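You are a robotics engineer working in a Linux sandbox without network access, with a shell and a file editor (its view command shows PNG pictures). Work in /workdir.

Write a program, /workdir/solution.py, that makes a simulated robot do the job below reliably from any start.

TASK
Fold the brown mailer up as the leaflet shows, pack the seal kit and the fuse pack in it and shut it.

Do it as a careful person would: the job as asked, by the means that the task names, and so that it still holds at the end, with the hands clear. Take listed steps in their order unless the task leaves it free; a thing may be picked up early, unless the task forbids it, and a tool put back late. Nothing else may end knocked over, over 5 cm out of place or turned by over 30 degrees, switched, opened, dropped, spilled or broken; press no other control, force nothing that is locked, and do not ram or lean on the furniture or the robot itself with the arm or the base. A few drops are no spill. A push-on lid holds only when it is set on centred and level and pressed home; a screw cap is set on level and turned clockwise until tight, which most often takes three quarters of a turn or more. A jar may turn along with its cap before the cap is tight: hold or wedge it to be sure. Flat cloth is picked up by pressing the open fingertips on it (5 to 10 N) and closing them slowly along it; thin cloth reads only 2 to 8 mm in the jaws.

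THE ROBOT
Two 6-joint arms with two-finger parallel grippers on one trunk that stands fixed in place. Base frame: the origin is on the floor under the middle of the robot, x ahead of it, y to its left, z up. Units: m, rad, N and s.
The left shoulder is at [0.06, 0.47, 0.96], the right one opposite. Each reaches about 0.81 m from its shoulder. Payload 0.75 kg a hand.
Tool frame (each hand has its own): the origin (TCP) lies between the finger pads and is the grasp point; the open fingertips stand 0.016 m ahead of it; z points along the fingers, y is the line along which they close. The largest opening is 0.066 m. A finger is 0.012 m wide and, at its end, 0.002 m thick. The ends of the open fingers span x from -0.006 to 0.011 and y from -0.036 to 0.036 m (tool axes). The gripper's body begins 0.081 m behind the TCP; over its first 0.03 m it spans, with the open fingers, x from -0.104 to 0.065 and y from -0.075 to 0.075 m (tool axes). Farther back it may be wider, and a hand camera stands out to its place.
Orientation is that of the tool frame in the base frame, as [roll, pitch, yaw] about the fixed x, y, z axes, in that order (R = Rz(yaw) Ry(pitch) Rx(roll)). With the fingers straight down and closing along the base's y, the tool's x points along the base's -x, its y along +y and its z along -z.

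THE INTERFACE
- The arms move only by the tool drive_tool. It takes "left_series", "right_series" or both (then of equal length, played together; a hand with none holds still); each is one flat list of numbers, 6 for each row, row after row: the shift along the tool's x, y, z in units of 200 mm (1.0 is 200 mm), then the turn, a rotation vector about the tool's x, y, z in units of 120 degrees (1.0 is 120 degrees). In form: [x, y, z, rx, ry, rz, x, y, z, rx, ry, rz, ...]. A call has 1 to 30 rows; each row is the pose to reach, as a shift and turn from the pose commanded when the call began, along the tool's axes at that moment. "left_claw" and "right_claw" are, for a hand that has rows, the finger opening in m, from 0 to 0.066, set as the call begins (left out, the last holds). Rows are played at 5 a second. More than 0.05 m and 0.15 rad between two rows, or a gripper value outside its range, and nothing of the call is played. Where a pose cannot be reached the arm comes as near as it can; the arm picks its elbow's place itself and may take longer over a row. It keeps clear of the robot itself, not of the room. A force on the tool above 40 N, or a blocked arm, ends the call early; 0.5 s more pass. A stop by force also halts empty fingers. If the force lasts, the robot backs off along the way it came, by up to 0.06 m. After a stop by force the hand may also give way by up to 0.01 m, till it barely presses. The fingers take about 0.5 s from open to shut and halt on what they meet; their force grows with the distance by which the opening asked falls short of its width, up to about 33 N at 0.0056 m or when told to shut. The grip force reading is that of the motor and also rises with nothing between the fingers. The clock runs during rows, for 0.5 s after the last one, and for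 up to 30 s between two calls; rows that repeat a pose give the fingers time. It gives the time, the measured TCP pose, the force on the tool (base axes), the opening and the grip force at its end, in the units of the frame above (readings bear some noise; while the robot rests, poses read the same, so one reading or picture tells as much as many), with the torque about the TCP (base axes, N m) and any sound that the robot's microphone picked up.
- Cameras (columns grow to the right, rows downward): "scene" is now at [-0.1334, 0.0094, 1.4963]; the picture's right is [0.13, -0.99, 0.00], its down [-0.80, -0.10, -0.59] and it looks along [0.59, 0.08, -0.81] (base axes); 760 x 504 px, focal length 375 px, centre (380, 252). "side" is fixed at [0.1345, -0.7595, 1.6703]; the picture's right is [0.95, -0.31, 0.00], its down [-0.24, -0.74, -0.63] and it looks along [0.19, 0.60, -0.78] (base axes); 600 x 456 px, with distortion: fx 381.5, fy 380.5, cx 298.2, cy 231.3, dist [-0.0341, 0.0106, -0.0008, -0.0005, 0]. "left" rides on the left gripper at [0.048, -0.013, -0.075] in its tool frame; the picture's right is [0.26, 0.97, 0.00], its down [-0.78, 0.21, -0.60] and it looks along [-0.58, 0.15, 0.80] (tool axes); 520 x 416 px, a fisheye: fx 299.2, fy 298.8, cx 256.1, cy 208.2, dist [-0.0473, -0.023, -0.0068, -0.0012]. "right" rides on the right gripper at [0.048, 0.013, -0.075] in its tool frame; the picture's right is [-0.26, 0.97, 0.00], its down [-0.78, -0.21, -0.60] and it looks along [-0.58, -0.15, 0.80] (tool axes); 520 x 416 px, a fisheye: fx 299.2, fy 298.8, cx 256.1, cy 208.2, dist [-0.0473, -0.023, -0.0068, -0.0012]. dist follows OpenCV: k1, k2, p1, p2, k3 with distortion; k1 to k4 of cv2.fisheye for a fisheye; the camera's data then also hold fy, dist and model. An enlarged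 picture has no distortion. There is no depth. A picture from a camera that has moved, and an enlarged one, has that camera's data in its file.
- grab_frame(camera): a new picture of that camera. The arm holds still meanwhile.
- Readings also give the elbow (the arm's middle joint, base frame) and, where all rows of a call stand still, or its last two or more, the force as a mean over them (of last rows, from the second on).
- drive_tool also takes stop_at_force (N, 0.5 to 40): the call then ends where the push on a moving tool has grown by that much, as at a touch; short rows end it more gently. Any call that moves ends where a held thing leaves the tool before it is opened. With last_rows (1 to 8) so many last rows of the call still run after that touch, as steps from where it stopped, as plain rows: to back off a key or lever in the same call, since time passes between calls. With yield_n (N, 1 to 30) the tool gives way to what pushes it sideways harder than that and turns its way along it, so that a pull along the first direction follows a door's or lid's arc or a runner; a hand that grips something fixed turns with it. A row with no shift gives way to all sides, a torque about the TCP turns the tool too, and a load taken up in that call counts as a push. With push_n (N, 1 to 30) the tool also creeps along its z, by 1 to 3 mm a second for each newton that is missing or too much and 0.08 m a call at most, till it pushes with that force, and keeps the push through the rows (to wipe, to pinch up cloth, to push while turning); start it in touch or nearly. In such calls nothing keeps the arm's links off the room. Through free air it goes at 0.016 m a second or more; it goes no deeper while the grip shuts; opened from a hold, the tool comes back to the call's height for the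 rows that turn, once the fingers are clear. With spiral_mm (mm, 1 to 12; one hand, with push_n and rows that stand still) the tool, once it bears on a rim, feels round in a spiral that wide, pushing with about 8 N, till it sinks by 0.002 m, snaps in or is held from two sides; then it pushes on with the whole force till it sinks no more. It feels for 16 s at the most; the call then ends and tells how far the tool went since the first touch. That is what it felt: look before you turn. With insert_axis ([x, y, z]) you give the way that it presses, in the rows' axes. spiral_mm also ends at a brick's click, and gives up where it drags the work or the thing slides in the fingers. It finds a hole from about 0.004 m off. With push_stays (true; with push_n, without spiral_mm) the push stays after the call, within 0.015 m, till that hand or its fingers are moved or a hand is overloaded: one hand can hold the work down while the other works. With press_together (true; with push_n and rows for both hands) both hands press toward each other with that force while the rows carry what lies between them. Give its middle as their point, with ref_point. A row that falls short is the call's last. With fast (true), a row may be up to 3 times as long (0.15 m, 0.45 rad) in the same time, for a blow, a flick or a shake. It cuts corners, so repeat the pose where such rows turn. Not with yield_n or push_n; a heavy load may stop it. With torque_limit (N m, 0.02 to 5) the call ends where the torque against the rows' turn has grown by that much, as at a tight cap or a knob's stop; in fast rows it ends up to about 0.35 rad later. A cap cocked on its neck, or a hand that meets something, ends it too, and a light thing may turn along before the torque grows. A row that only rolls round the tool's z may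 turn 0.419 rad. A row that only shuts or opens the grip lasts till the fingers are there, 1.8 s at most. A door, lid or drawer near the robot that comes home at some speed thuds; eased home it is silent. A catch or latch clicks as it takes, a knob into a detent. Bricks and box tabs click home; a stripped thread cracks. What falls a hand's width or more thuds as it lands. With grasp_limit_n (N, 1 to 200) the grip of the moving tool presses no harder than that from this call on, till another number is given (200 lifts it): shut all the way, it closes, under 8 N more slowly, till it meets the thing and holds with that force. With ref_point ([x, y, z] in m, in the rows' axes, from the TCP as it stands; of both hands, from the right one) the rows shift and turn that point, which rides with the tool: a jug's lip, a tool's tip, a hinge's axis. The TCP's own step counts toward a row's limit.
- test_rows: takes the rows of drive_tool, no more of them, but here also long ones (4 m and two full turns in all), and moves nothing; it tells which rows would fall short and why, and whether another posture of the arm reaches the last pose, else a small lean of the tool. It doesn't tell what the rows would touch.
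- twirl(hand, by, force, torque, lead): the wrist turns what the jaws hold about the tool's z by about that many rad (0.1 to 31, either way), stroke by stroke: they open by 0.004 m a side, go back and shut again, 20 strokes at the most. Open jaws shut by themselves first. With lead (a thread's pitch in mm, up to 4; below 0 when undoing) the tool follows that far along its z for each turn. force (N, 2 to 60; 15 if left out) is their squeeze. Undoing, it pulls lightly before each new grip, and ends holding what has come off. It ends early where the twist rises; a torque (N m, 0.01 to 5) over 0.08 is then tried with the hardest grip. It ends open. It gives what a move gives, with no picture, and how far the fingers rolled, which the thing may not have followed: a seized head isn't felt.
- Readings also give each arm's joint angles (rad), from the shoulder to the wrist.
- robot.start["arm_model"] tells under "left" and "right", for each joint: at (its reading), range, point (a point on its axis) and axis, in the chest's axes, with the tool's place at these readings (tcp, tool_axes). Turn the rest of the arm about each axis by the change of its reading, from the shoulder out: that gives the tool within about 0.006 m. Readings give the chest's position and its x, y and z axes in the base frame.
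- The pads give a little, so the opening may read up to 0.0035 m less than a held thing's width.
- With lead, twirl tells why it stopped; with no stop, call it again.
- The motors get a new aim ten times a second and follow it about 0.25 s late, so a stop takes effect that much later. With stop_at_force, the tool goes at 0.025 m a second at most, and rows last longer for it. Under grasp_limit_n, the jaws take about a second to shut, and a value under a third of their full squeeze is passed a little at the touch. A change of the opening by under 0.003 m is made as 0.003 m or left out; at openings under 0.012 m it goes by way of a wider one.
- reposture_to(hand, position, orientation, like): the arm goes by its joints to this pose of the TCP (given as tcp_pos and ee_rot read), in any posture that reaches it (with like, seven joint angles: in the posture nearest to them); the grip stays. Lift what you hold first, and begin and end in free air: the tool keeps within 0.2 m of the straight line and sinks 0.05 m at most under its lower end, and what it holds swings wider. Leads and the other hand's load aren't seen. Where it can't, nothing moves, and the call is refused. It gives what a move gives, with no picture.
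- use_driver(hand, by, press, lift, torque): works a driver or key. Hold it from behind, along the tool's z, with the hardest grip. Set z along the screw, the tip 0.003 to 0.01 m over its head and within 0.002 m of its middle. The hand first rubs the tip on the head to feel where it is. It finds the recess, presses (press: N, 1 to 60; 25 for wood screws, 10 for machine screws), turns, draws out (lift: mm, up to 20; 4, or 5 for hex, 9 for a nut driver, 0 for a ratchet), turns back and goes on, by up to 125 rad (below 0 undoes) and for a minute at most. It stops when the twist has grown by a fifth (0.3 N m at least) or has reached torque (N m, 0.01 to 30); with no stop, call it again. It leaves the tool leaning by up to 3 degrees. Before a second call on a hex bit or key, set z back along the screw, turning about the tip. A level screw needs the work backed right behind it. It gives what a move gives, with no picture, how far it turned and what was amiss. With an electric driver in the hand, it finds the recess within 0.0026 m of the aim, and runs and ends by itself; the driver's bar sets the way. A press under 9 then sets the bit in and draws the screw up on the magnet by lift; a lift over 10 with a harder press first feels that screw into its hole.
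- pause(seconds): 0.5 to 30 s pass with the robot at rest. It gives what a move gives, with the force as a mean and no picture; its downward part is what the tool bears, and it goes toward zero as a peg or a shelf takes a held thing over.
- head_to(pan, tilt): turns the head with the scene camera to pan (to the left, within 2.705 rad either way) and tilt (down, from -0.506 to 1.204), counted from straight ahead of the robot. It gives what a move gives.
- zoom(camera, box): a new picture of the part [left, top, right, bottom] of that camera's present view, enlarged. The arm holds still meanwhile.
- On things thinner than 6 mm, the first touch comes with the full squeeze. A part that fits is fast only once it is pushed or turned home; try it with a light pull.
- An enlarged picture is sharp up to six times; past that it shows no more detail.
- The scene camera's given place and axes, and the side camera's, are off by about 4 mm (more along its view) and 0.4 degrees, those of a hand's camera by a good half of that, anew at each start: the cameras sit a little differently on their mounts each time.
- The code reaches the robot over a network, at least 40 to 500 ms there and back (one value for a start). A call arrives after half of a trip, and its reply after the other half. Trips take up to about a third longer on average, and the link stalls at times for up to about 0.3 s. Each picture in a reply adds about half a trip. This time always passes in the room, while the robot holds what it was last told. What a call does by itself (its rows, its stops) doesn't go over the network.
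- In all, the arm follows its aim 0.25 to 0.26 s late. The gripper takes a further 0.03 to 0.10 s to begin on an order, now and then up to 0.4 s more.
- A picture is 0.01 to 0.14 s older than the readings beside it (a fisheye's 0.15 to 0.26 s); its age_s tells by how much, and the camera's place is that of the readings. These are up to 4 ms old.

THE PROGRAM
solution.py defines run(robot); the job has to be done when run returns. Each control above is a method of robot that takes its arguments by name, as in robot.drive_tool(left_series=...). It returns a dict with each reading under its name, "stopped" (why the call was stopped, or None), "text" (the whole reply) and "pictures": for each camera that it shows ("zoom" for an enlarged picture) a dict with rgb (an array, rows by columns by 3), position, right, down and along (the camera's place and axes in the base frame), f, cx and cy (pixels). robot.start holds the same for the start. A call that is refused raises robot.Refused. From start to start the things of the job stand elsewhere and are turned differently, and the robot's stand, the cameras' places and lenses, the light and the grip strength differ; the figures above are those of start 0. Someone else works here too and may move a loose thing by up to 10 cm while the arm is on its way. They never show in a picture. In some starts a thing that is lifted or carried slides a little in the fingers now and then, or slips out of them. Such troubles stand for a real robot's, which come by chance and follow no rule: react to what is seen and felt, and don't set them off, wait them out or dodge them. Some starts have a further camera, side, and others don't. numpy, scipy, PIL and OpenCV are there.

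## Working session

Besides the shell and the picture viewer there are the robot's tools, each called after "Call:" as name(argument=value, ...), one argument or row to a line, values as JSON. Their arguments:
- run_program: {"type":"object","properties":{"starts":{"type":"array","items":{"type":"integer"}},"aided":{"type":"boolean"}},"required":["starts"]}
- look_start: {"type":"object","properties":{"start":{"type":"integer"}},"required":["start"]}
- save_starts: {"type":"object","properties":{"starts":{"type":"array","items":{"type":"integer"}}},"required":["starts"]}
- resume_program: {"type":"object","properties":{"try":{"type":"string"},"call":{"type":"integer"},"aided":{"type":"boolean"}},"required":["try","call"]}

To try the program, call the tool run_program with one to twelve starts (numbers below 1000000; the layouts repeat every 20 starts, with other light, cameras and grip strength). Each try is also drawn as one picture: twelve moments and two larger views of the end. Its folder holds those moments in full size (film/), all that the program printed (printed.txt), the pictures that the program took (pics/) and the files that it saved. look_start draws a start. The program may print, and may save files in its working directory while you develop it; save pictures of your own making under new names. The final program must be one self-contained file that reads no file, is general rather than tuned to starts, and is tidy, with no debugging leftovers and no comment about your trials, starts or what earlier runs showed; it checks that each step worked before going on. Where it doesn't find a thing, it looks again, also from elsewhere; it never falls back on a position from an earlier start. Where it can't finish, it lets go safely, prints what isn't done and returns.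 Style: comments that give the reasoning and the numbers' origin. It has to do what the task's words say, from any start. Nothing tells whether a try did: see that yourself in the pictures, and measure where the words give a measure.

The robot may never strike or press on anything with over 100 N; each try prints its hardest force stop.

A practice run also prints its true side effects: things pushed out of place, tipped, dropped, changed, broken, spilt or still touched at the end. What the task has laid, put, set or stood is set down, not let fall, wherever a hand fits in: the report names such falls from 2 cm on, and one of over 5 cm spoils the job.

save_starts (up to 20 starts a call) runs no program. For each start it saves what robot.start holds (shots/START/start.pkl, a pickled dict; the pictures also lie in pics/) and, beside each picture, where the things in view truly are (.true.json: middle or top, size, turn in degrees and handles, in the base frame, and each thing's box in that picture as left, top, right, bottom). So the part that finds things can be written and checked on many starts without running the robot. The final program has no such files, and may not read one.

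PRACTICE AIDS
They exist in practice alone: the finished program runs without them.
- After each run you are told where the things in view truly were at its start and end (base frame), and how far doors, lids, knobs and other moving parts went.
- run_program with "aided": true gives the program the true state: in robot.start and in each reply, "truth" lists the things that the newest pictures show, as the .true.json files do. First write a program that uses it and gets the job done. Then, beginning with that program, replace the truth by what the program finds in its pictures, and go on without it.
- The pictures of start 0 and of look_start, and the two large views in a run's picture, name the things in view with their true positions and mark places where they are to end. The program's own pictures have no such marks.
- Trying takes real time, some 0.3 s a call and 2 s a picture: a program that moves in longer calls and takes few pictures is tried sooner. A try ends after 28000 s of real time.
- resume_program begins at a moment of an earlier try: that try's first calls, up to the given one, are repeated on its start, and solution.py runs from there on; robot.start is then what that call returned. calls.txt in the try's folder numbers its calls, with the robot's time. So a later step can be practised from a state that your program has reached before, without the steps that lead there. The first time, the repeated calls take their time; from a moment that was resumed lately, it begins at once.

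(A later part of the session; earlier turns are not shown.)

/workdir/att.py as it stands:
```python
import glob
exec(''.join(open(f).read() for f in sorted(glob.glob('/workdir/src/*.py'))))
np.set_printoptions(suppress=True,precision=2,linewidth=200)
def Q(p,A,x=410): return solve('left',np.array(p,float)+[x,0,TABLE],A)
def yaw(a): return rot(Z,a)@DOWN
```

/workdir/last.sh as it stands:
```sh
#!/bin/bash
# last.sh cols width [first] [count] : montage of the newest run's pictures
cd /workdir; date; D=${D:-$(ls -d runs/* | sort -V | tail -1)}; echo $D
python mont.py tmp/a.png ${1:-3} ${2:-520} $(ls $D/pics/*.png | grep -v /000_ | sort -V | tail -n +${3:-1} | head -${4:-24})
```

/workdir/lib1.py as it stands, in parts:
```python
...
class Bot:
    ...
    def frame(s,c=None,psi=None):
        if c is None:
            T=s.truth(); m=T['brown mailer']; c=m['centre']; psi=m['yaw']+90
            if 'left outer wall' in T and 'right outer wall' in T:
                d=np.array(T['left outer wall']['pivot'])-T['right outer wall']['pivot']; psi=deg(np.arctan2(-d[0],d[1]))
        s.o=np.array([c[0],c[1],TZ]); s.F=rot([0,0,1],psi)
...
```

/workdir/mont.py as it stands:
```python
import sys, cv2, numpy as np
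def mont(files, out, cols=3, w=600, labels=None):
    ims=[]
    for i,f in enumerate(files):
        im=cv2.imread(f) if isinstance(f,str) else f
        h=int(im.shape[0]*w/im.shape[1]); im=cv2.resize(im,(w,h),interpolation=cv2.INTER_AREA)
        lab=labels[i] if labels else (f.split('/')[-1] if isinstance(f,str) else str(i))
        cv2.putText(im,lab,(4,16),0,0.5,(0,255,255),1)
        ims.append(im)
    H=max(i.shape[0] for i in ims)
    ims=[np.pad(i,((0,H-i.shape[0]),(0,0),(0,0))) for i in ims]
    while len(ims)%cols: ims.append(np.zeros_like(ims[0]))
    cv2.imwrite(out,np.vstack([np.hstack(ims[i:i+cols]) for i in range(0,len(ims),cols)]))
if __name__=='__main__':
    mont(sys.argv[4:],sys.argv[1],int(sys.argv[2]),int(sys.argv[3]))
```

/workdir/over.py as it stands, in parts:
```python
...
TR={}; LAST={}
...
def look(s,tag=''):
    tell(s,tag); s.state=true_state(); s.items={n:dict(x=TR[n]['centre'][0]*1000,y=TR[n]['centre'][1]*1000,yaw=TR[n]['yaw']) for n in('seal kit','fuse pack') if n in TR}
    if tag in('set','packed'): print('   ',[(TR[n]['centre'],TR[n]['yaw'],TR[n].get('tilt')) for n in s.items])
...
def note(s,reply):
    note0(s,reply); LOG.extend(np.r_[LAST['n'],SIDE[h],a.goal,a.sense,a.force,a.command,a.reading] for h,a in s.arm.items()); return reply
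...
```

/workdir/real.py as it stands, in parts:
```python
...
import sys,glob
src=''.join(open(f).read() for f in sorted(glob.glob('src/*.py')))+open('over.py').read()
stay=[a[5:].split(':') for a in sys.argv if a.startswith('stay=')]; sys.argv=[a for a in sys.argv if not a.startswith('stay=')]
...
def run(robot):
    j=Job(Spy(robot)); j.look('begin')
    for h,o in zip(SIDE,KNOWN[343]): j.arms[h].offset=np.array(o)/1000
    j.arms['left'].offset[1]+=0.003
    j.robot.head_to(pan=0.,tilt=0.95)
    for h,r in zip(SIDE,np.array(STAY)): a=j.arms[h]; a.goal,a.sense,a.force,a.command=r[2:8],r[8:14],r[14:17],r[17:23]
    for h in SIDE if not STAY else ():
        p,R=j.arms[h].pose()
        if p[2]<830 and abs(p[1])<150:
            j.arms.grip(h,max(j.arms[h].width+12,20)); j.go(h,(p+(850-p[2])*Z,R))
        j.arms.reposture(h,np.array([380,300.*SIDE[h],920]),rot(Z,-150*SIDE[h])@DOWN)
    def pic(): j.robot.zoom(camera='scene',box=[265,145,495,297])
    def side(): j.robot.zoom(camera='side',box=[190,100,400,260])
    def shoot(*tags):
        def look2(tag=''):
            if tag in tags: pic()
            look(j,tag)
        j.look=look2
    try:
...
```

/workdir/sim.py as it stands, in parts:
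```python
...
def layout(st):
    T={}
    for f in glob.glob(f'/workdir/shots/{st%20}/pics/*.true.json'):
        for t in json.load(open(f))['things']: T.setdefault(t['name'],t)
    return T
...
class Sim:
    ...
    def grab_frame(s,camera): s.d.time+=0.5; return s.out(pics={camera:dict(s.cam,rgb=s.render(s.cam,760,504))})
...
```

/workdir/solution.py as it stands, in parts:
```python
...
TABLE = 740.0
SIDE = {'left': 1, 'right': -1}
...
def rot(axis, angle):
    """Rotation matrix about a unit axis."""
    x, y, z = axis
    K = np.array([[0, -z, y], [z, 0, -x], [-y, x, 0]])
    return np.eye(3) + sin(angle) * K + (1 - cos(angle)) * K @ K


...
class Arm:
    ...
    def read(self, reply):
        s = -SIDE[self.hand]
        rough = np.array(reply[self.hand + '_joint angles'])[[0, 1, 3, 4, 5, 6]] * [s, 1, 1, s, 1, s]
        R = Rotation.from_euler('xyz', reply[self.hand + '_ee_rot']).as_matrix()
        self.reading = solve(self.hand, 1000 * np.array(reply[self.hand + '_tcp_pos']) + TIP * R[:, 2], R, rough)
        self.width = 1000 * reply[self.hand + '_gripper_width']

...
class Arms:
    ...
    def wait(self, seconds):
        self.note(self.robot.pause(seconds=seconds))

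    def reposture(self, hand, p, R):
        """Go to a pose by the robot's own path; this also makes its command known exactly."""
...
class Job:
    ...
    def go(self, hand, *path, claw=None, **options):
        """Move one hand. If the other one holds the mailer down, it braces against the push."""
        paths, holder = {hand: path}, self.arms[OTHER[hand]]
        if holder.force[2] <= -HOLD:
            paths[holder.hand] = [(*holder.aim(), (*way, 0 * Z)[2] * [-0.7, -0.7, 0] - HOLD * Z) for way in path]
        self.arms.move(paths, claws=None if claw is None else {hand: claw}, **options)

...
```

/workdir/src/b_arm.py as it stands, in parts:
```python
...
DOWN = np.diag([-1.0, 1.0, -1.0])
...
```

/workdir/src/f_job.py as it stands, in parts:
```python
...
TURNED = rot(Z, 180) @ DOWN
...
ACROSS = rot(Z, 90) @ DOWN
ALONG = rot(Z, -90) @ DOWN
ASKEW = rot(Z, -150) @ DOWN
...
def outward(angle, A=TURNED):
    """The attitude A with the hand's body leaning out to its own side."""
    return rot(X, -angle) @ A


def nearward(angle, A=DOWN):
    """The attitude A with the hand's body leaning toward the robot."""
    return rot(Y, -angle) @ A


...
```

View /workdir/start0/pics/000_scene.png

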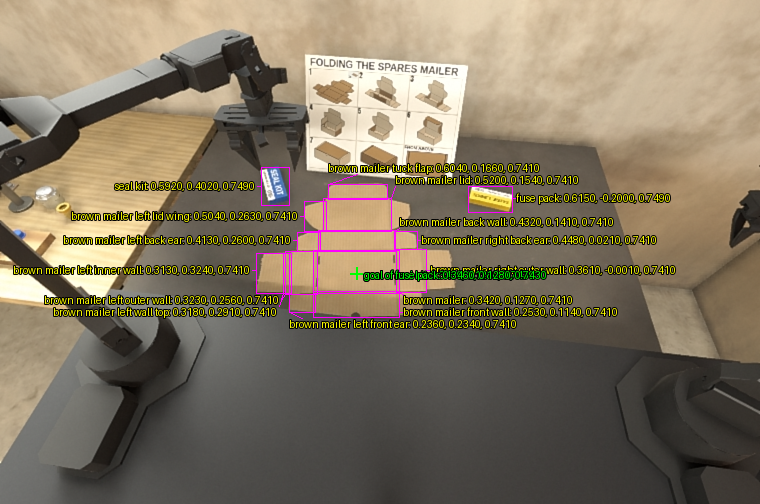

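```bash
cd /workdir && cat shots/3/pics/000_left.json; echo; cat shots/3/pics/000_scene.json; echo; python - <<'E'
from att import *
from sim import layout
P=[((290,80,90),DOWN),((380,150,90),ALONG),((470,110,110),ASKEW),((400,20,140),outward(50,ACROSS)),((320,190,80),outward(48,yaw(20))),((460,220,90),outward(48,TURNED)),((340,150,150),nearward(50,outward(100,ACROSS)))]
for p,A in P:
    q=Q(p,A,0); c=np.array(p)+A@[48,-13,-91]; d=A@[-.58,.15,.8]; print(q,'cam',c.round(),'sees',(c-d*c[2]/d[2]).round(),'el',np.degrees(np.arcsin(-d[2])).round())
for st in range(20):
    T=layout(st); m=T['brown mailer']; print(st,[round(1000*v) for v in m['centre'][:2]],round(m['yaw']+90),*[([round(1000*v) for v in T[n]['centre'][:2]],round(T[n]['yaw'])) for n in('seal kit','fuse pack')])
E
```

```text
{"position": [0.2929, 0.229, 1.0695], "right": [-0.2523, 0.9676, 0.0115], "down": [0.7811, 0.1966, 0.5926], "along": [0.5711, 0.1585, -0.8054], "f": 299.2, "cx": 256.1, "cy": 208.2, "fy": 298.8, "dist": [-0.0473, -0.023, -0.0068, -0.0012], "model": "fisheye", "age_s": 0.19}
{"position": [-0.128, -0.0012, 1.503], "right": [-0.016, -0.9999, 0.0], "down": [-0.7509, 0.012, -0.6603], "along": [0.6602, -0.0106, -0.751], "f": 361.5, "cx": 380.0, "cy": 252.0, "age_s": 0.047}
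[-1.04  0.49  1.61  0.    1.04 -1.04] cam [242.  67. 181.] sees [373. 101.   0.] el 53.0
[-0.79  0.49  1.61  0.    1.04  0.79] cam [367. 198. 181.] sees [401.  67.   0.] el 53.0
[-0.72  0.78  1.01  0.    1.35  1.9 ] cam [505. 145. 201.] sees [398.  40.   0.] el 53.0
[-0.7   0.51  1.68 -1.18  0.69 -1.4 ] cam [413.  59. 235.] sees [376.  -0.   0.] el 73.0
[-0.43  0.3   2.35 -1.51  0.74  0.54] cam [279. 238. 162.] sees [381. 163.   0.] el 52.0
[-0.22  0.52  1.85 -1.12  0.93 -2.57] cam [508. 296. 141.] sees [315.  65.   0.] el 25.0
[-0.33  0.69  2.15 -1.79  1.62  0.58] cam [324. 248. 180.] sees [ 432. -160.    0.] el 23.0
0 [342, 127] 8 ([592, 402], -153) ([615, -200], 79)
1 [298, -2] -24 ([359, 281], -19) ([522, -251], -89)
2 [313, 0] -19 ([562, 228], -3) ([493, -415], 44)
3 [366, 125] 30 ([358, 451], 67) ([369, -286], -44)
4 [330, 10] 26 ([354, 376], 33) ([530, -116], -173)
5 [340, -38] -19 ([382, 306], -161) ([386, -385], 60)
6 [343, -5] 7 ([539, 279], 55) ([500, -230], -88)
7 [255, 46] -3 ([406, 366], -92) ([429, -212], -117)
8 [254, -29] 24 ([517, 317], 60) ([529, -331], 45)
9 [305, 26] 3 ([524, 311], -143) ([540, -284], -165)
10 [287, -30] 4 ([477, 238], -106) ([519, -291], 26)
11 [266, 10] -28 ([430, 320], 166) ([390, -283], -93)
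12 [288, 45] 19 ([411, 334], -50) ([569, -243], -163)
13 [322, -71] -24 ([513, 271], 22) ([477, -379], 128)
14 [329, 47] -8 ([545, 277], 99) ([546, -152], -3)
15 [281, 30] -33 ([475, 332], 13) ([377, -275], 151)
16 [274, 38] -2 ([419, 271], -175) ([560, -213], 98)
17 [266, -59] 1 ([507, 209], -45) ([466, -397], -132)
18 [326, 144] -9 ([476, 375], 82) ([485, -337], 172)
19 [330, -55] -20 ([551, 283], -20) ([490, -304], 56)
```

```bash
cd /workdir && cat > src/d_view.py <<'E'
# ---------------------------------------------------------------------------------------------
# Pictures
# ---------------------------------------------------------------------------------------------
def corners(low, high):
    return np.array([(x, y, z) for x in (low[0], high[0]) for y in (low[1], high[1]) for z in (low[2], high[2])], float)


def twisted(frame, twist):
    """A frame (origin, axes), shifted and turned in its own axes by six numbers."""
    return frame[0] + frame[1] @ twist[:3], frame[1] @ cv2.Rodrigues(np.radians(twist[3:]))[0]


class View:
    """A picture with its camera."""

    def __init__(self, picture):
        self.rgb = cv2.GaussianBlur(np.asarray(picture['rgb'], np.float32), (0, 0), 0.8)
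        axes = np.array([picture[key] for key in ('right', 'down', 'along')]).T
        self.frame = 1000 * np.array(picture['position']), Rotation.from_matrix(axes).as_matrix()
        self.focal = np.array([picture['f'], picture.get('fy', picture['f'])])
        self.centre = np.array([picture['cx'], picture['cy']]) - 0.5
        self.fisheye = picture['dist'] if picture.get('model') == 'fisheye' else None

    def project(self, points, frame=None):
        origin, axes = frame or self.frame
        d = (points - origin) @ axes
        if self.fisheye is None:
            return d[..., :2] / d[..., 2:] * self.focal + self.centre
        r = np.hypot(d[..., :1], d[..., 1:2]) + 1e-9
        angle = np.minimum(np.arctan2(r, d[..., 2:]), 1.25)
        return d[..., :2] / r * angle * np.polyval([*self.fisheye[::-1], 1], angle**2) * self.focal + self.centre


E
cat > tmp/x.py <<'E'
import pickle
P=[((290,80,90),DOWN),((380,150,90),ALONG),((470,110,110),ASKEW),((460,220,90),outward(48,ASKEW)),((320,190,80),outward(48,rot(Z,20)@DOWN)),((340,170,150),nearward(50,outward(95,ACROSS))),((380,30,140),outward(50,ACROSS))]
D={'tour':[]}
for h in SIDE: j.arms[h].offset*=0; j.arms.reposture(h,np.array([330,520.*SIDE[h],960]),DOWN)
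w=j.robot.grab_frame(camera='scene')['pictures']['scene']; D['whole']=w; v=View(w)
def zoom(lo,hi): uv=v.project(corners(lo,hi)); r=j.robot.zoom(camera='scene',box=[int(a) for a in (*uv.min(0),*uv.max(0))]); return r['pictures']['zoom']
D['wide']=zoom((230,-550,740),(720,550,760)); D['blank']=zoom((220,-320,740),(660,400,740)); D['truth']=dict(TR)
for h in SIDE:
    M=np.diag([1,SIDE[h],1])
    for p,A in P:
        j.go(h,(M@p+TABLE*Z,M@A@M),swing=[0],speed=200); j.arms.wait(0.5); r=j.arms.note(j.robot.grab_frame(camera=h)); D['tour'].append((h,j.arms[h].reading,r['pictures'][h]))
    j.go(h,(np.array([330,520.*SIDE[h],960]),DOWN),swing=[0],speed=250)
D['after']=zoom((220,-320,740),(660,400,740)); j.look('end')
pickle.dump(D,open('cal.pkl','wb'))
E
python - <<'E'
import glob,sys
sys.path.insert(0,'/workdir')
from sim import Sim
G={}; exec(''.join(open(f).read() for f in sorted(glob.glob('src/*.py')))+open('over.py').read(),G)
s=Sim(8,off=1); G['j']=j=G['Job'](G['Spy'](s)); exec(open('tmp/x.py').read().replace("'cal.pkl'","'tmp/cal.pkl'"),G)
E
sed -i 's/    for h in SIDE if not STAY else ():/    for h in SIDE if not STAY and "FRESH" not in globals() else ():/' real.py; python real.py tmp/x.py; echo 'FRESH=1' >> solution.py
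```

```text
Traceback (most recent call last):
  File "<stdin>", line 5, in <module>
  File "<string>", line 11, in <module>
  File "<string>", line 378, in go
  File "<string>", line 193, in move
  File "<string>", line 187, in plan
Failed: a pose is out of the left arm's reach(0, array([-0.22,  0.52,  1.85, -1.12,  0.93, -3.1 ]))
```

```bash
cd /workdir && sed -i 's/((460,220,90),outward(48,ASKEW))/((470,200,100),outward(40,rot(Z,-120)@DOWN))/' tmp/x.py && cat > tmp/t.py <<'E'
import glob,sys
sys.path.insert(0,'/workdir')
from sim import Sim
G={}; exec(''.join(open(f).read() for f in sorted(glob.glob('src/*.py')))+open('over.py').read(),G)
s=Sim(8,off=1,near=20); G['j']=j=G['Job'](G['Spy'](s)); exec(open('tmp/x.py').read().replace("'cal.pkl'","'tmp/cal.pkl'"),G)
E
python tmp/t.py; python real.py tmp/x.py; echo 'FRESH=1' >> solution.py
```

```text
50 65s end 254 -29 24.0 |   w 66 66 e 1 0
```

Call:
run_program(
  starts=[3,8,18],
  aided=true,
)

```text
start 3: the program crashed; ended at 13 s after 9 calls; force stops 0; side effects: none; picture: runs/054_start3/film.png
truly, at the start (base frame, m): brown mailer middle [0.366, 0.125, 0.741], turned -60.0 degrees; seal kit middle [0.358, 0.451, 0.749], turned 67.0 degrees; brown mailer inside top [0.369, 0.127, 0.743], turned -60.0 degrees; fuse pack middle [0.369, -0.286, 0.749], turned -44.0 degrees; brown mailer left outer wall middle [0.302, 0.238, 0.741], turned to -0.0 degrees (shut 90.0, open 0.0); brown mailer left back ear middle [0.384, 0.275, 0.741], turned to 0.0 degrees (shut 90.0, open 0.0); brown mailer left wall top middle [0.285, 0.269, 0.741], turned to 0.0 degrees (shut 90.0, open 0.0); brown mailer left inner wall middle [0.268, 0.299, 0.741], turned to 0.0 degrees (shut 90.0, open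 0.0); brown mailer right front ear middle [0.348, -0.024, 0.741], turned to -0.0 degrees (shut 90.0, open 0.0); brown mailer left front ear middle [0.229, 0.187, 0.741], turned to -0.0 degrees (shut 90.0, open 0.0); brown mailer back wall middle [0.445, 0.17, 0.741], turned to -0.0 degrees (shut 90.0, open 0.0); brown mailer front wall middle [0.287, 0.081, 0.741], turned to 0.0 degrees (shut 90.0, open 0.0); brown mailer left lid wing middle [0.468, 0.31, 0.741], turned to 0.0 degrees (shut 90.0, open 0.0); brown mailer right outer wall middle [0.43, 0.012, 0.741], turned to -0.0 degrees (shut 90.0, open 0.0); brown mailer lid middle [0.522, 0.214, 0.741], turned to -0.0 degrees (shut 90.0, open 0.0); brown mailer right wall top middle [0.447, -0.018, 0.741], turned to 0.0 degrees (shut 90.0, open 0.0)
truly, at the end (base frame, m): brown mailer middle [0.366, 0.125, 0.741], turned -60.0 degrees; seal kit middle [0.358, 0.451, 0.749], turned 67.0 degrees; brown mailer inside top [0.369, 0.127, 0.743], turned -60.0 degrees; fuse pack middle [0.369, -0.286, 0.749], turned -44.0 degrees; brown mailer front wall middle [0.287, 0.081, 0.741], turned to 0.0 degrees (shut 90.0, open 0.0); brown mailer left front ear middle [0.229, 0.187, 0.741], turned to -0.0 degrees (shut 90.0, open 0.0); brown mailer right front ear middle [0.348, -0.024, 0.741], turned to -0.0 degrees (shut 90.0, open 0.0); brown mailer left outer wall middle [0.302, 0.238, 0.741], turned to -0.0 degrees (shut 90.0, open 0.0); brown mailer right outer wall middle [0.43, 0.012, 0.741], turned to -0.0 degrees (shut 90.0, open 0.0); brown mailer back wall middle [0.445, 0.17, 0.741], turned to -0.0 degrees (shut 90.0, open 0.0); brown mailer left wall top middle [0.285, 0.269, 0.741], turned to 0.0 degrees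 (shut 90.0, open 0.0); brown mailer right wall top middle [0.447, -0.018, 0.741], turned to 0.0 degrees (shut 90.0, open 0.0); brown mailer left back ear middle [0.384, 0.275, 0.741], turned to 0.0 degrees (shut 90.0, open 0.0); brown mailer right back ear middle [0.503, 0.064, 0.741], turned to 0.0 degrees (shut 90.0, open 0.0); brown mailer left inner wall middle [0.268, 0.299, 0.741], turned to 0.0 degrees (shut 90.0, open 0.0); brown mailer right inner wall middle [0.464, -0.048, 0.741], turned to 0.0 degrees (shut 90.0, open 0.0)
truly, parts that move: brown mailer left outer wall turns from 90 (shut) to 0 (open) degrees: -0 at the start, -0 to -0 on the way, -0 at the end; brown mailer left back ear turns from 90 (shut) to 0 (open) degrees: 0 at the start, 0 to 0 on the way, 0 at the end; brown mailer left wall top turns from 90 (shut) to 0 (open) degrees: 0 at the start, 0 to 0 on the way, 0 at the end; brown mailer left inner wall turns from 90 (shut) to 0 (open) degrees: 0 at the start, 0 to 0 on the way, 0 at the end; brown mailer right front ear turns from 90 (shut) to 0 (open) degrees: -0 at the start, -0 to -0 on the way, -0 at the end; brown mailer left front ear turns from 90 (shut) to 0 (open) degrees: -0 at the start, -0 to -0 on the way, -0 at the end; brown mailer back wall turns from 90 (shut) to 0 (open) degrees: -0 at the start, -0 to -0 on the way, -0 at the end; brown mailer front wall turns from 90 (shut) to 0 (open) degrees: 0 at the start, 0 to 0 on the way, 0 at the end
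0 0s begin 366 125 29.6 |   w 66 66 e 0 0
Traceback (most recent call last):
  File "solution.py", line 781, in run
    j.go(h,(M@p+TABLE*Z,M@A@M),swing=[0],speed=200); j.arms.wait(0.5); r=j.arms.note(j.robot.grab_frame(camera=h)); D['tour'].append((h,j.arms[h].reading,r['pictures'][h]))
                                                                         ~~~~~~~~~~~^^^^^^^^^^^^^^^^^^^^^^^^^^^^^^
  File "solution.py", line 746, in note
    note0(s,reply); LOG.extend(np.r_[LAST['n'],SIDE[h],a.goal,a.sense,a.force,a.command,a.reading] for h,a in s.arm.items()); return reply
    ~~~~~^^^^^^^^^
  File "solution.py", line 147, in note
    arm.read(reply)
    ~~~~~~~~^^^^^^^
  File "solution.py", line 111, in read
    rough = np.array(reply[self.hand + '_joint angles'])[[0, 1, 3, 4, 5, 6]] * [s, 1, 1, s, 1, s]
                     ~~~~~^^^^^^^^^^^^^^^^^^^^^^^^^^^^^
KeyError: 'left_joint angles'

start 8: the program crashed; ended at 13 s after 9 calls; force stops 0; side effects: none; picture: runs/054_start8/film.png
truly, at the start (base frame, m): brown mailer middle [0.254, -0.029, 0.741], turned -66.0 degrees; seal kit middle [0.517, 0.317, 0.749], turned 60.0 degrees; brown mailer inside top [0.257, -0.027, 0.743], turned -66.0 degrees; fuse pack middle [0.529, -0.331, 0.749], turned 45.0 degrees; brown mailer left back ear middle [0.287, 0.118, 0.741], turned to 0.0 degrees (shut 90.0, open 0.0); brown mailer left lid wing middle [0.374, 0.145, 0.741], turned to 0.0 degrees (shut 90.0, open 0.0); brown mailer back wall middle [0.337, 0.008, 0.741], turned to -0.0 degrees (shut 90.0, open 0.0); brown mailer lid middle [0.418, 0.043, 0.741], turned to -0.0 degrees (shut 90.0, open 0.0); brown mailer right wall top middle [0.32, -0.18, 0.741], turned to 0.0 degrees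 (shut 90.0, open 0.0); brown mailer right outer wall middle [0.306, -0.148, 0.741], turned to -0.0 degrees (shut 90.0, open 0.0); brown mailer left outer wall middle [0.201, 0.09, 0.741], turned to -0.0 degrees (shut 90.0, open 0.0); brown mailer right inner wall middle [0.333, -0.211, 0.741], turned to 0.0 degrees (shut 90.0, open 0.0); brown mailer left wall top middle [0.187, 0.122, 0.741], turned to 0.0 degrees (shut 90.0, open 0.0); brown mailer right back ear middle [0.384, -0.104, 0.741], turned to 0.0 degrees (shut 90.0, open 0.0); brown mailer right front ear middle [0.221, -0.176, 0.741], turned to -0.0 degrees (shut 90.0, open 0.0); brown mailer tuck flap middle [0.496, 0.077, 0.741], turned to -0.0 degrees (shut 90.0, open 0.0)
truly, at the end (base frame, m): brown mailer middle [0.254, -0.029, 0.741], turned -66.0 degrees; seal kit middle [0.517, 0.317, 0.749], turned 60.0 degrees; brown mailer inside top [0.257, -0.027, 0.743], turned -66.0 degrees; fuse pack middle [0.529, -0.331, 0.749], turned 45.0 degrees; brown mailer left back ear middle [0.287, 0.118, 0.741], turned to 0.0 degrees (shut 90.0, open 0.0); brown mailer back wall middle [0.337, 0.008, 0.741], turned to -0.0 degrees (shut 90.0, open 0.0); brown mailer left outer wall middle [0.201, 0.09, 0.741], turned to -0.0 degrees (shut 90.0, open 0.0); brown mailer left wall top middle [0.187, 0.122, 0.741], turned to 0.0 degrees (shut 90.0, open 0.0); brown mailer left lid wing middle [0.374, 0.145, 0.741], turned to 0.0 degrees (shut 90.0, open 0.0); brown mailer lid middle [0.418, 0.043, 0.741], turned to -0.0 degrees (shut 90.0, open 0.0); brown mailer left inner wall middle [0.174, 0.154, 0.741], turned to 0.0 degrees (shut 90.0, open 0.0); brown mailer front wall middle [0.171, -0.065, 0.741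], turned to 0.0 degrees (shut 90.0, open 0.0); brown mailer right back ear middle [0.384, -0.104, 0.741], turned to 0.0 degrees (shut 90.0, open 0.0); brown mailer tuck flap middle [0.496, 0.077, 0.741], turned to -0.0 degrees (shut 90.0, open 0.0); brown mailer right lid wing middle [0.463, -0.058, 0.741], turned to 0.0 degrees (shut 90.0, open 0.0); brown mailer right outer wall middle [0.306, -0.148, 0.741], turned to -0.0 degrees (shut 90.0, open 0.0)
truly, parts that move: brown mailer left back ear turns from 90 (shut) to 0 (open) degrees: 0 at the start, 0 to 0 on the way, 0 at the end; brown mailer left lid wing turns from 90 (shut) to 0 (open) degrees: 0 at the start, 0 to 0 on the way, 0 at the end; brown mailer back wall turns from 90 (shut) to 0 (open) degrees: -0 at the start, -0 to -0 on the way, -0 at the end; brown mailer lid turns from 90 (shut) to 0 (open) degrees: -0 at the start, -0 to -0 on the way, -0 at the end; brown mailer right wall top turns from 90 (shut) to 0 (open) degrees: 0 at the start, 0 to 0 on the way, 0 at the end; brown mailer right outer wall turns from 90 (shut) to 0 (open) degrees: -0 at the start, -0 to -0 on the way, -0 at the end; brown mailer left outer wall turns from 90 (shut) to 0 (open) degrees: -0 at the start, -0 to -0 on the way, -0 at the end; brown mailer right inner wall turns from 90 (shut) to 0 (open) degrees: 0 at the start, 0 to 0 on the way, 0 at the end
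0 0s begin 254 -29 23.7 |   w 66 66 e 0 0
Traceback (most recent call last):
  File "solution.py", line 781, in run
    j.go(h,(M@p+TABLE*Z,M@A@M),swing=[0],speed=200); j.arms.wait(0.5); r=j.arms.note(j.robot.grab_frame(camera=h)); D['tour'].append((h,j.arms[h].reading,r['pictures'][h]))
                                                                         ~~~~~~~~~~~^^^^^^^^^^^^^^^^^^^^^^^^^^^^^^
  File "solution.py", line 746, in note
    note0(s,reply); LOG.extend(np.r_[LAST['n'],SIDE[h],a.goal,a.sense,a.force,a.command,a.reading] for h,a in s.arm.items()); return reply
    ~~~~~^^^^^^^^^
  File "solution.py", line 147, in note
    arm.read(reply)
    ~~~~~~~~^^^^^^^
  File "solution.py", line 111, in read
    rough = np.array(reply[self.hand + '_joint angles'])[[0, 1, 3, 4, 5, 6]] * [s, 1, 1, s, 1, s]
                     ~~~~~^^^^^^^^^^^^^^^^^^^^^^^^^^^^^
KeyError: 'left_joint angles'

start 18: the program crashed; ended at 12 s after 9 calls; force stops 0; side effects: none; picture: runs/054_start18/film.png
truly, at the start (base frame, m): brown mailer middle [0.326, 0.144, 0.741], turned -99.0 degrees; seal kit middle [0.476, 0.375, 0.749], turned 82.0 degrees; brown mailer inside top [0.33, 0.143, 0.743], turned -99.0 degrees; fuse pack middle [0.485, -0.337, 0.749], turned 172.0 degrees; brown mailer right inner wall middle [0.296, -0.053, 0.741], turned to 0.0 degrees (shut 90.0, open 0.0); brown mailer right wall top middle [0.301, -0.019, 0.741], turned to 0.0 degrees (shut 90.0, open 0.0); brown mailer right outer wall middle [0.307, 0.015, 0.741], turned to -0.0 degrees (shut 90.0, open 0.0); brown mailer right back ear middle [0.396, 0.011, 0.741], turned to 0.0 degrees (shut 90.0, open 0.0); brown mailer right front ear middle [0.22, 0.038, 0.741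], turned to -0.0 degrees (shut 90.0, open 0.0); brown mailer right lid wing middle [0.488, 0.008, 0.741], turned to 0.0 degrees (shut 90.0, open 0.0); brown mailer back wall middle [0.416, 0.13, 0.741], turned to -0.0 degrees (shut 90.0, open 0.0); brown mailer left outer wall middle [0.346, 0.272, 0.741], turned to -0.0 degrees (shut 90.0, open 0.0); brown mailer left wall top middle [0.351, 0.307, 0.741], turned to 0.0 degrees (shut 90.0, open 0.0); brown mailer left front ear middle [0.257, 0.277, 0.741], turned to -0.0 degrees (shut 90.0, open 0.0); brown mailer left back ear middle [0.433, 0.25, 0.741], turned to 0.0 degrees (shut 90.0, open 0.0); brown mailer left inner wall middle [0.356, 0.341, 0.741], turned to 0.0 degrees (shut 90.0, open 0.0)
truly, at the end (base frame, m): brown mailer middle [0.326, 0.144, 0.741], turned -99.0 degrees; seal kit middle [0.476, 0.375, 0.749], turned 82.0 degrees; brown mailer inside top [0.33, 0.143, 0.743], turned -99.0 degrees; fuse pack middle [0.485, -0.337, 0.749], turned 172.0 degrees; brown mailer right outer wall middle [0.307, 0.015, 0.741], turned to -0.0 degrees (shut 90.0, open 0.0); brown mailer right front ear middle [0.22, 0.038, 0.741], turned to -0.0 degrees (shut 90.0, open 0.0); brown mailer front wall middle [0.237, 0.158, 0.741], turned to 0.0 degrees (shut 90.0, open 0.0); brown mailer right wall top middle [0.301, -0.019, 0.741], turned to 0.0 degrees (shut 90.0, open 0.0); brown mailer right back ear middle [0.396, 0.011, 0.741], turned to 0.0 degrees (shut 90.0, open 0.0); brown mailer right inner wall middle [0.296, -0.053, 0.741], turned to 0.0 degrees (shut 90.0, open 0.0); brown mailer back wall middle [0.416, 0.13, 0.741], turned to -0.0 degrees (shut 90.0, open 0.0); brown mailer left front ear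 middle [0.257, 0.277, 0.741], turned to -0.0 degrees (shut 90.0, open 0.0); brown mailer left outer wall middle [0.346, 0.272, 0.741], turned to -0.0 degrees (shut 90.0, open 0.0); brown mailer right lid wing middle [0.488, 0.008, 0.741], turned to 0.0 degrees (shut 90.0, open 0.0); brown mailer lid middle [0.504, 0.117, 0.741], turned to -0.0 degrees (shut 90.0, open 0.0); brown mailer left back ear middle [0.433, 0.25, 0.741], turned to 0.0 degrees (shut 90.0, open 0.0)
truly, parts that move: brown mailer right inner wall turns from 90 (shut) to 0 (open) degrees: 0 at the start, 0 to 0 on the way, 0 at the end; brown mailer right wall top turns from 90 (shut) to 0 (open) degrees: 0 at the start, 0 to 0 on the way, 0 at the end; brown mailer right outer wall turns from 90 (shut) to 0 (open) degrees: -0 at the start, -0 to -0 on the way, -0 at the end; brown mailer right back ear turns from 90 (shut) to 0 (open) degrees: 0 at the start, 0 to 0 on the way, 0 at the end; brown mailer right front ear turns from 90 (shut) to 0 (open) degrees: -0 at the start, -0 to -0 on the way, -0 at the end; brown mailer right lid wing turns from 90 (shut) to 0 (open) degrees: 0 at the start, 0 to 0 on the way, 0 at the end; brown mailer back wall turns from 90 (shut) to 0 (open) degrees: -0 at the start, -0 to -0 on the way, -0 at the end; brown mailer left outer wall turns from 90 (shut) to 0 (open) degrees: -0 at the start, -0 to -0 on the way, -0 at the end
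0 0s begin 326 144 -8.5 |   w 66 66 e 0 0
Traceback (most recent call last):
  File "solution.py", line 781, in run
    j.go(h,(M@p+TABLE*Z,M@A@M),swing=[0],speed=200); j.arms.wait(0.5); r=j.arms.note(j.robot.grab_frame(camera=h)); D['tour'].append((h,j.arms[h].reading,r['pictures'][h]))
                                                                         ~~~~~~~~~~~^^^^^^^^^^^^^^^^^^^^^^^^^^^^^^
  File "solution.py", line 746, in note
    note0(s,reply); LOG.extend(np.r_[LAST['n'],SIDE[h],a.goal,a.sense,a.force,a.command,a.reading] for h,a in s.arm.items()); return reply
    ~~~~~^^^^^^^^^
  File "solution.py", line 147, in note
    arm.read(reply)
    ~~~~~~~~^^^^^^^
  File "solution.py", line 111, in read
    rough = np.array(reply[self.hand + '_joint angles'])[[0, 1, 3, 4, 5, 6]] * [s, 1, 1, s, 1, s]
                     ~~~~~^^^^^^^^^^^^^^^^^^^^^^^^^^^^^
KeyError: 'left_joint angles'
```

```bash
cd /workdir && sed -i 's/r=j.arms.note(j.robot.grab_frame(camera=h))/r=j.robot.grab_frame(camera=h)/' tmp/x.py && sed -i 's/^        for h in SIDE:\n            q=d.qpos/XX/' sim.py && python - <<'E'
s=open('sim.py').read()
s=s.replace("        for h in SIDE:\n            q=d.qpos[s.ix[h]]-s.off[h]","        for h in SIDE if not pics else ():\n            q=d.qpos[s.ix[h]]-s.off[h]")
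open('sim.py','w').write(s)
E
python tmp/t.py; python real.py tmp/x.py; echo 'FRESH=1' >> solution.py
```

```text
50 65s end 254 -29 24.0 |   w 66 66 e 1 0
```

Call:
run_program(
  starts=[3,8,18],
  aided=true,
)

```text
start 3: the program ran to its end; ended at 73 s after 51 calls; force stops 0; side effects: none; picture: runs/055_start3/film.png
truly, at the start (base frame, m): brown mailer middle [0.366, 0.125, 0.741], turned -60.0 degrees; seal kit middle [0.358, 0.451, 0.749], turned 67.0 degrees; brown mailer inside top [0.369, 0.127, 0.743], turned -60.0 degrees; fuse pack middle [0.369, -0.286, 0.749], turned -44.0 degrees; brown mailer left outer wall middle [0.302, 0.238, 0.741], turned to -0.0 degrees (shut 90.0, open 0.0); brown mailer left back ear middle [0.384, 0.275, 0.741], turned to 0.0 degrees (shut 90.0, open 0.0); brown mailer left wall top middle [0.285, 0.269, 0.741], turned to 0.0 degrees (shut 90.0, open 0.0); brown mailer left inner wall middle [0.268, 0.299, 0.741], turned to 0.0 degrees (shut 90.0, open 0.0); brown mailer right front ear middle [0.348, -0.024, 0.741], turned to -0.0 degrees (shut 90.0, open 0.0); brown mailer left front ear middle [0.229, 0.187, 0.741], turned to -0.0 degrees (shut 90.0, open 0.0); brown mailer back wall middle [0.445, 0.17, 0.741], turned to -0.0 degrees (shut 90.0, open 0.0); brown mailer front wall middle [0.287, 0.081, 0.741], turned to 0.0 degrees (shut 90.0, open 0.0); brown mailer left lid wing middle [0.468, 0.31, 0.741], turned to 0.0 degrees (shut 90.0, open 0.0); brown mailer right outer wall middle [0.43, 0.012, 0.741], turned to -0.0 degrees (shut 90.0, open 0.0); brown mailer lid middle [0.522, 0.214, 0.741], turned to -0.0 degrees (shut 90.0, open 0.0); brown mailer right wall top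 middle [0.447, -0.018, 0.741], turned to 0.0 degrees (shut 90.0, open 0.0)
truly, at the end (base frame, m): brown mailer middle [0.366, 0.125, 0.741], turned -60.0 degrees; seal kit middle [0.358, 0.451, 0.749], turned 67.0 degrees; brown mailer inside top [0.369, 0.127, 0.743], turned -60.0 degrees; fuse pack middle [0.369, -0.286, 0.749], turned -44.0 degrees; brown mailer left inner wall middle [0.268, 0.299, 0.741], turned to 0.0 degrees (shut 90.0, open 0.0); brown mailer left back ear middle [0.384, 0.275, 0.741], turned to 0.0 degrees (shut 90.0, open 0.0); brown mailer left lid wing middle [0.468, 0.31, 0.741], turned to 0.0 degrees (shut 90.0, open 0.0); brown mailer left wall top middle [0.285, 0.269, 0.741], turned to 0.0 degrees (shut 90.0, open 0.0); brown mailer left outer wall middle [0.302, 0.238, 0.741], turned to -0.0 degrees (shut 90.0, open 0.0); brown mailer left front ear middle [0.229, 0.187, 0.741], turned to -0.0 degrees (shut 90.0, open 0.0); brown mailer lid middle [0.522, 0.214, 0.741], turned to -0.0 degrees (shut 90.0, open 0.0); brown mailer back wall middle [0.445, 0.17, 0.741], turned to -0.0 degrees (shut 90.0, open 0.0); brown mailer tuck flap middle [0.596, 0.256, 0.741], turned to -0.0 degrees (shut 90.0, open 0.0)
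truly, parts that move: brown mailer left outer wall turns from 90 (shut) to 0 (open) degrees: -0 at the start, -0 to -0 on the way, -0 at the end; brown mailer left back ear turns from 90 (shut) to 0 (open) degrees: 0 at the start, 0 to 0 on the way, 0 at the end; brown mailer left wall top turns from 90 (shut) to 0 (open) degrees: 0 at the start, 0 to 0 on the way, 0 at the end; brown mailer left inner wall turns from 90 (shut) to 0 (open) degrees: 0 at the start, 0 to 0 on the way, 0 at the end; brown mailer right front ear turns from 90 (shut) to 0 (open) degrees: -0 at the start, -0 to -0 on the way, -0 at the end; brown mailer left front ear turns from 90 (shut) to 0 (open) degrees: -0 at the start, -0 to -0 on the way, -0 at the end; brown mailer back wall turns from 90 (shut) to 0 (open) degrees: -0 at the start, -0 to -0 on the way, -0 at the end; brown mailer front wall turns from 90 (shut) to 0 (open) degrees: 0 at the start, 0 to 0 on the way, 0 at the end
0 0s begin 366 125 29.6 |   w 66 66 e 0 0
51 72s end 366 125 29.6 |   w 66 66 e 4 4

start 8: the program ran to its end; ended at 73 s after 51 calls; force stops 0; side effects: none; picture: runs/055_start8/film.png
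truly, at the start (base frame, m): brown mailer middle [0.254, -0.029, 0.741], turned -66.0 degrees; seal kit middle [0.517, 0.317, 0.749], turned 60.0 degrees; brown mailer inside top [0.257, -0.027, 0.743], turned -66.0 degrees; fuse pack middle [0.529, -0.331, 0.749], turned 45.0 degrees; brown mailer left back ear middle [0.287, 0.118, 0.741], turned to 0.0 degrees (shut 90.0, open 0.0); brown mailer left lid wing middle [0.374, 0.145, 0.741], turned to 0.0 degrees (shut 90.0, open 0.0); brown mailer back wall middle [0.337, 0.008, 0.741], turned to -0.0 degrees (shut 90.0, open 0.0); brown mailer lid middle [0.418, 0.043, 0.741], turned to -0.0 degrees (shut 90.0, open 0.0); brown mailer right wall top middle [0.32, -0.18, 0.741], turned to 0.0 degrees (shut 90.0, open 0.0); brown mailer right outer wall middle [0.306, -0.148, 0.741], turned to -0.0 degrees (shut 90.0, open 0.0); brown mailer left outer wall middle [0.201, 0.09, 0.741], turned to -0.0 degrees (shut 90.0, open 0.0); brown mailer right inner wall middle [0.333, -0.211, 0.741], turned to 0.0 degrees (shut 90.0, open 0.0); brown mailer left wall top middle [0.187, 0.122, 0.741], turned to 0.0 degrees (shut 90.0, open 0.0); brown mailer right back ear middle [0.384, -0.104, 0.741], turned to 0.0 degrees (shut 90.0, open 0.0); brown mailer right front ear middle [0.221, -0.176, 0.741], turned to -0.0 degrees (shut 90.0, open 0.0); brown mailer tuck flap middle [0.496, 0.077, 0.741], turned to -0.0 degrees (shut 90.0, open 0.0)
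truly, at the end (base frame, m): brown mailer middle [0.254, -0.029, 0.741], turned -66.0 degrees; seal kit middle [0.517, 0.317, 0.749], turned 60.0 degrees; brown mailer inside top [0.257, -0.027, 0.743], turned -66.0 degrees; fuse pack middle [0.529, -0.331, 0.749], turned 45.0 degrees; brown mailer right inner wall middle [0.333, -0.211, 0.741], turned to 0.0 degrees (shut 90.0, open 0.0); brown mailer right wall top middle [0.32, -0.18, 0.741], turned to 0.0 degrees (shut 90.0, open 0.0); brown mailer right front ear middle [0.221, -0.176, 0.741], turned to -0.0 degrees (shut 90.0, open 0.0); brown mailer right outer wall middle [0.306, -0.148, 0.741], turned to -0.0 degrees (shut 90.0, open 0.0); bolt holder middle [0.25, 0.895, 0.751], turned -90.0 degrees; brown mailer left lid wing middle [0.374, 0.145, 0.741], turned to 0.0 degrees (shut 90.0, open 0.0)
truly, parts that move: brown mailer left back ear turns from 90 (shut) to 0 (open) degrees: 0 at the start, 0 to 0 on the way, 0 at the end; brown mailer left lid wing turns from 90 (shut) to 0 (open) degrees: 0 at the start, 0 to 0 on the way, 0 at the end; brown mailer back wall turns from 90 (shut) to 0 (open) degrees: -0 at the start, -0 to -0 on the way, -0 at the end; brown mailer lid turns from 90 (shut) to 0 (open) degrees: -0 at the start, -0 to -0 on the way, -0 at the end; brown mailer right wall top turns from 90 (shut) to 0 (open) degrees: 0 at the start, 0 to 0 on the way, 0 at the end; brown mailer right outer wall turns from 90 (shut) to 0 (open) degrees: -0 at the start, -0 to -0 on the way, -0 at the end; brown mailer left outer wall turns from 90 (shut) to 0 (open) degrees: -0 at the start, -0 to -0 on the way, -0 at the end; brown mailer right inner wall turns from 90 (shut) to 0 (open) degrees: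 0 at the start, 0 to 0 on the way, 0 at the end
0 0s begin 254 -29 23.7 |   w 66 66 e 0 0
51 72s end 254 -29 23.7 |   w 66 66 e 3 2

start 18: the program ran to its end; ended at 73 s after 51 calls; force stops 0; side effects: none; picture: runs/055_start18/film.png
truly, at the start (base frame, m): brown mailer middle [0.326, 0.144, 0.741], turned -99.0 degrees; seal kit middle [0.476, 0.375, 0.749], turned 82.0 degrees; brown mailer inside top [0.33, 0.143, 0.743], turned -99.0 degrees; fuse pack middle [0.485, -0.337, 0.749], turned 172.0 degrees; brown mailer right inner wall middle [0.296, -0.053, 0.741], turned to 0.0 degrees (shut 90.0, open 0.0); brown mailer right wall top middle [0.301, -0.019, 0.741], turned to 0.0 degrees (shut 90.0, open 0.0); brown mailer right outer wall middle [0.307, 0.015, 0.741], turned to -0.0 degrees (shut 90.0, open 0.0); brown mailer right back ear middle [0.396, 0.011, 0.741], turned to 0.0 degrees (shut 90.0, open 0.0); brown mailer right front ear middle [0.22, 0.038, 0.741], turned to -0.0 degrees (shut 90.0, open 0.0); brown mailer right lid wing middle [0.488, 0.008, 0.741], turned to 0.0 degrees (shut 90.0, open 0.0); brown mailer back wall middle [0.416, 0.13, 0.741], turned to -0.0 degrees (shut 90.0, open 0.0); brown mailer left outer wall middle [0.346, 0.272, 0.741], turned to -0.0 degrees (shut 90.0, open 0.0); brown mailer left wall top middle [0.351, 0.307, 0.741], turned to 0.0 degrees (shut 90.0, open 0.0); brown mailer left front ear middle [0.257, 0.277, 0.741], turned to -0.0 degrees (shut 90.0, open 0.0); brown mailer left back ear middle [0.433, 0.25, 0.741], turned to 0.0 degrees (shut 90.0, open 0.0); brown mailer left inner wall middle [0.356, 0.341, 0.741], turned to 0.0 degrees (shut 90.0, open 0.0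)
truly, at the end (base frame, m): brown mailer middle [0.326, 0.144, 0.741], turned -99.0 degrees; seal kit middle [0.476, 0.375, 0.749], turned 82.0 degrees; brown mailer inside top [0.33, 0.143, 0.743], turned -99.0 degrees; fuse pack middle [0.485, -0.337, 0.749], turned 172.0 degrees; brown mailer left inner wall middle [0.356, 0.341, 0.741], turned to 0.0 degrees (shut 90.0, open 0.0); brown mailer left wall top middle [0.351, 0.307, 0.741], turned to 0.0 degrees (shut 90.0, open 0.0); brown mailer left outer wall middle [0.346, 0.272, 0.741], turned to -0.0 degrees (shut 90.0, open 0.0); brown mailer left front ear middle [0.257, 0.277, 0.741], turned to -0.0 degrees (shut 90.0, open 0.0); brown mailer left back ear middle [0.433, 0.25, 0.741], turned to 0.0 degrees (shut 90.0, open 0.0); brown mailer left lid wing middle [0.521, 0.226, 0.741], turned to 0.0 degrees (shut 90.0, open 0.0); brown mailer front wall middle [0.237, 0.158, 0.741], turned to 0.0 degrees (shut 90.0, open 0.0)
truly, parts that move: brown mailer right inner wall turns from 90 (shut) to 0 (open) degrees: 0 at the start, 0 to 0 on the way, 0 at the end; brown mailer right wall top turns from 90 (shut) to 0 (open) degrees: 0 at the start, 0 to 0 on the way, 0 at the end; brown mailer right outer wall turns from 90 (shut) to 0 (open) degrees: -0 at the start, -0 to -0 on the way, -0 at the end; brown mailer right back ear turns from 90 (shut) to 0 (open) degrees: 0 at the start, 0 to 0 on the way, 0 at the end; brown mailer right front ear turns from 90 (shut) to 0 (open) degrees: -0 at the start, -0 to -0 on the way, -0 at the end; brown mailer right lid wing turns from 90 (shut) to 0 (open) degrees: 0 at the start, 0 to 0 on the way, 0 at the end; brown mailer back wall turns from 90 (shut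) to 0 (open) degrees: -0 at the start, -0 to -0 on the way, -0 at the end; brown mailer left outer wall turns from 90 (shut) to 0 (open) degrees: -0 at the start, -0 to -0 on the way, -0 at the end
0 0s begin 326 144 -8.5 |   w 66 66 e 0 0
51 72s end 326 144 -8.5 |   w 66 66 e 1 4
```

```bash
cd /workdir && ls runs/055_start8 runs/055_start8/pics | tr '\n' ' ' | head -c 900; D=runs/055_start8 ./last.sh 5 330 1 10
```

```text
runs/055_start8: cal.pkl calls.txt film film.png log.npy pics printed.txt solution.py  runs/055_start8/pics: 000_left.json 000_left.png 000_right.json 000_right.png 000_scene.json 000_scene.png 000_side.json 000_side.png 005_scene.json 005_scene.png 006_zoom.json 006_zoom.png 007_zoom.json 007_zoom.png 011_left.json 011_left.png 014_left.json 014_left.png 018_left.json 018_left.png 021_left.json 021_left.png 025_left.json 025_left.png 029_left.json 029_left.png 033_left.json 033_left.png 038_right.json 038_right.png 042_right.json 042_right.png 045_right.json 045_right.png 049_right.json 049_right.png 053_right.json 053_right.png 056_right.json 056_right.png 060_right.json 060_right.png 062_zoom.json 062_zoom.png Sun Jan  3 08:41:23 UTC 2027
runs/055_start8
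```

View /workdir/tmp/a.png

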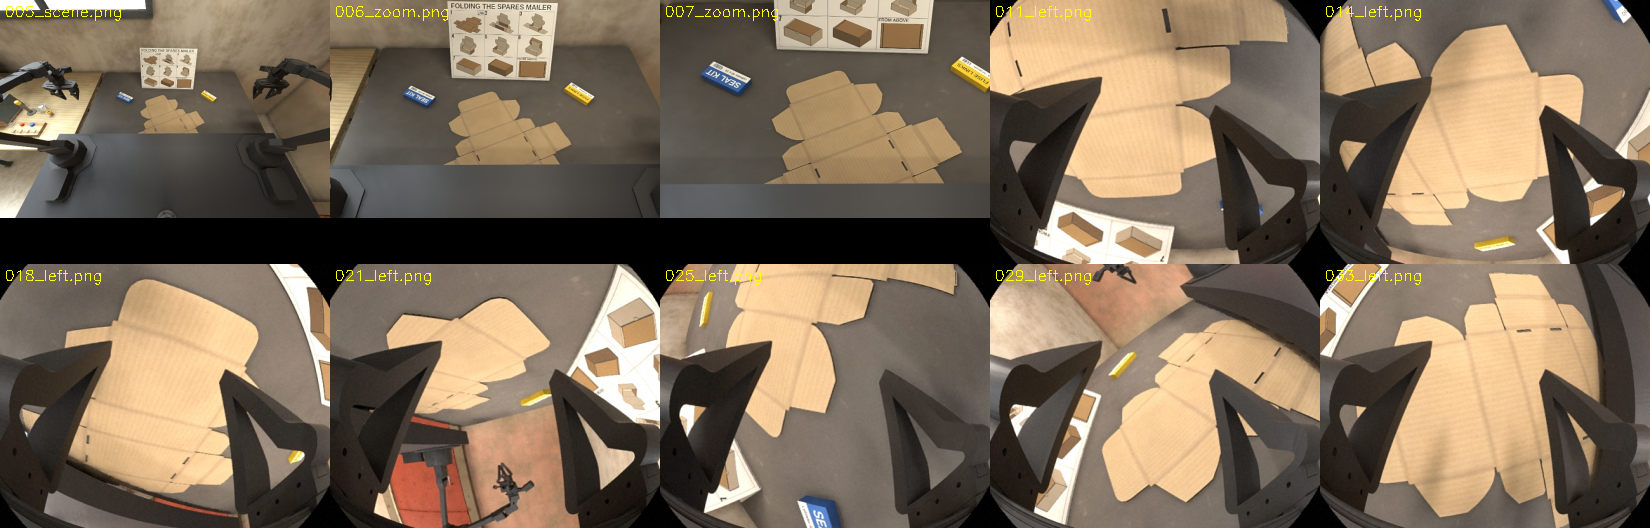

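```bash
cd /workdir && for r in 023 033 034 037 046 049 050 052 053; do echo $r $(ls runs/${r}_start6/pics/ | grep zoom.png); done; python mont.py tmp/a.png 3 520 $(for r in 033 034 037 049 050 053; do ls runs/${r}_start6/pics/*zoom.png | tail -1; done)
```

```text
023 024_zoom.png 034_zoom.png 051_zoom.png 055_zoom.png 074_zoom.png 081_zoom.png 083_zoom.png
033 083_zoom.png 087_zoom.png
034 102_zoom.png 107_zoom.png 119_zoom.png 123_zoom.png 127_zoom.png 129_zoom.png 132_zoom.png 135_zoom.png
037 134_zoom.png 143_zoom.png 153_zoom.png 159_zoom.png
046 173_zoom.png 183_zoom.png
049 244_zoom.png 245_zoom.png
050 247_zoom.png 259_zoom.png 268_zoom.png 273_zoom.png 277_zoom.png 283_zoom.png
052
053 281_zoom.png 284_zoom.png 288_zoom.png 292_zoom.png 294_zoom.png 299_zoom.png 304_zoom.png 307_zoom.pngls: cannot access 'runs/052_start6/pics/': No such file or directory
```

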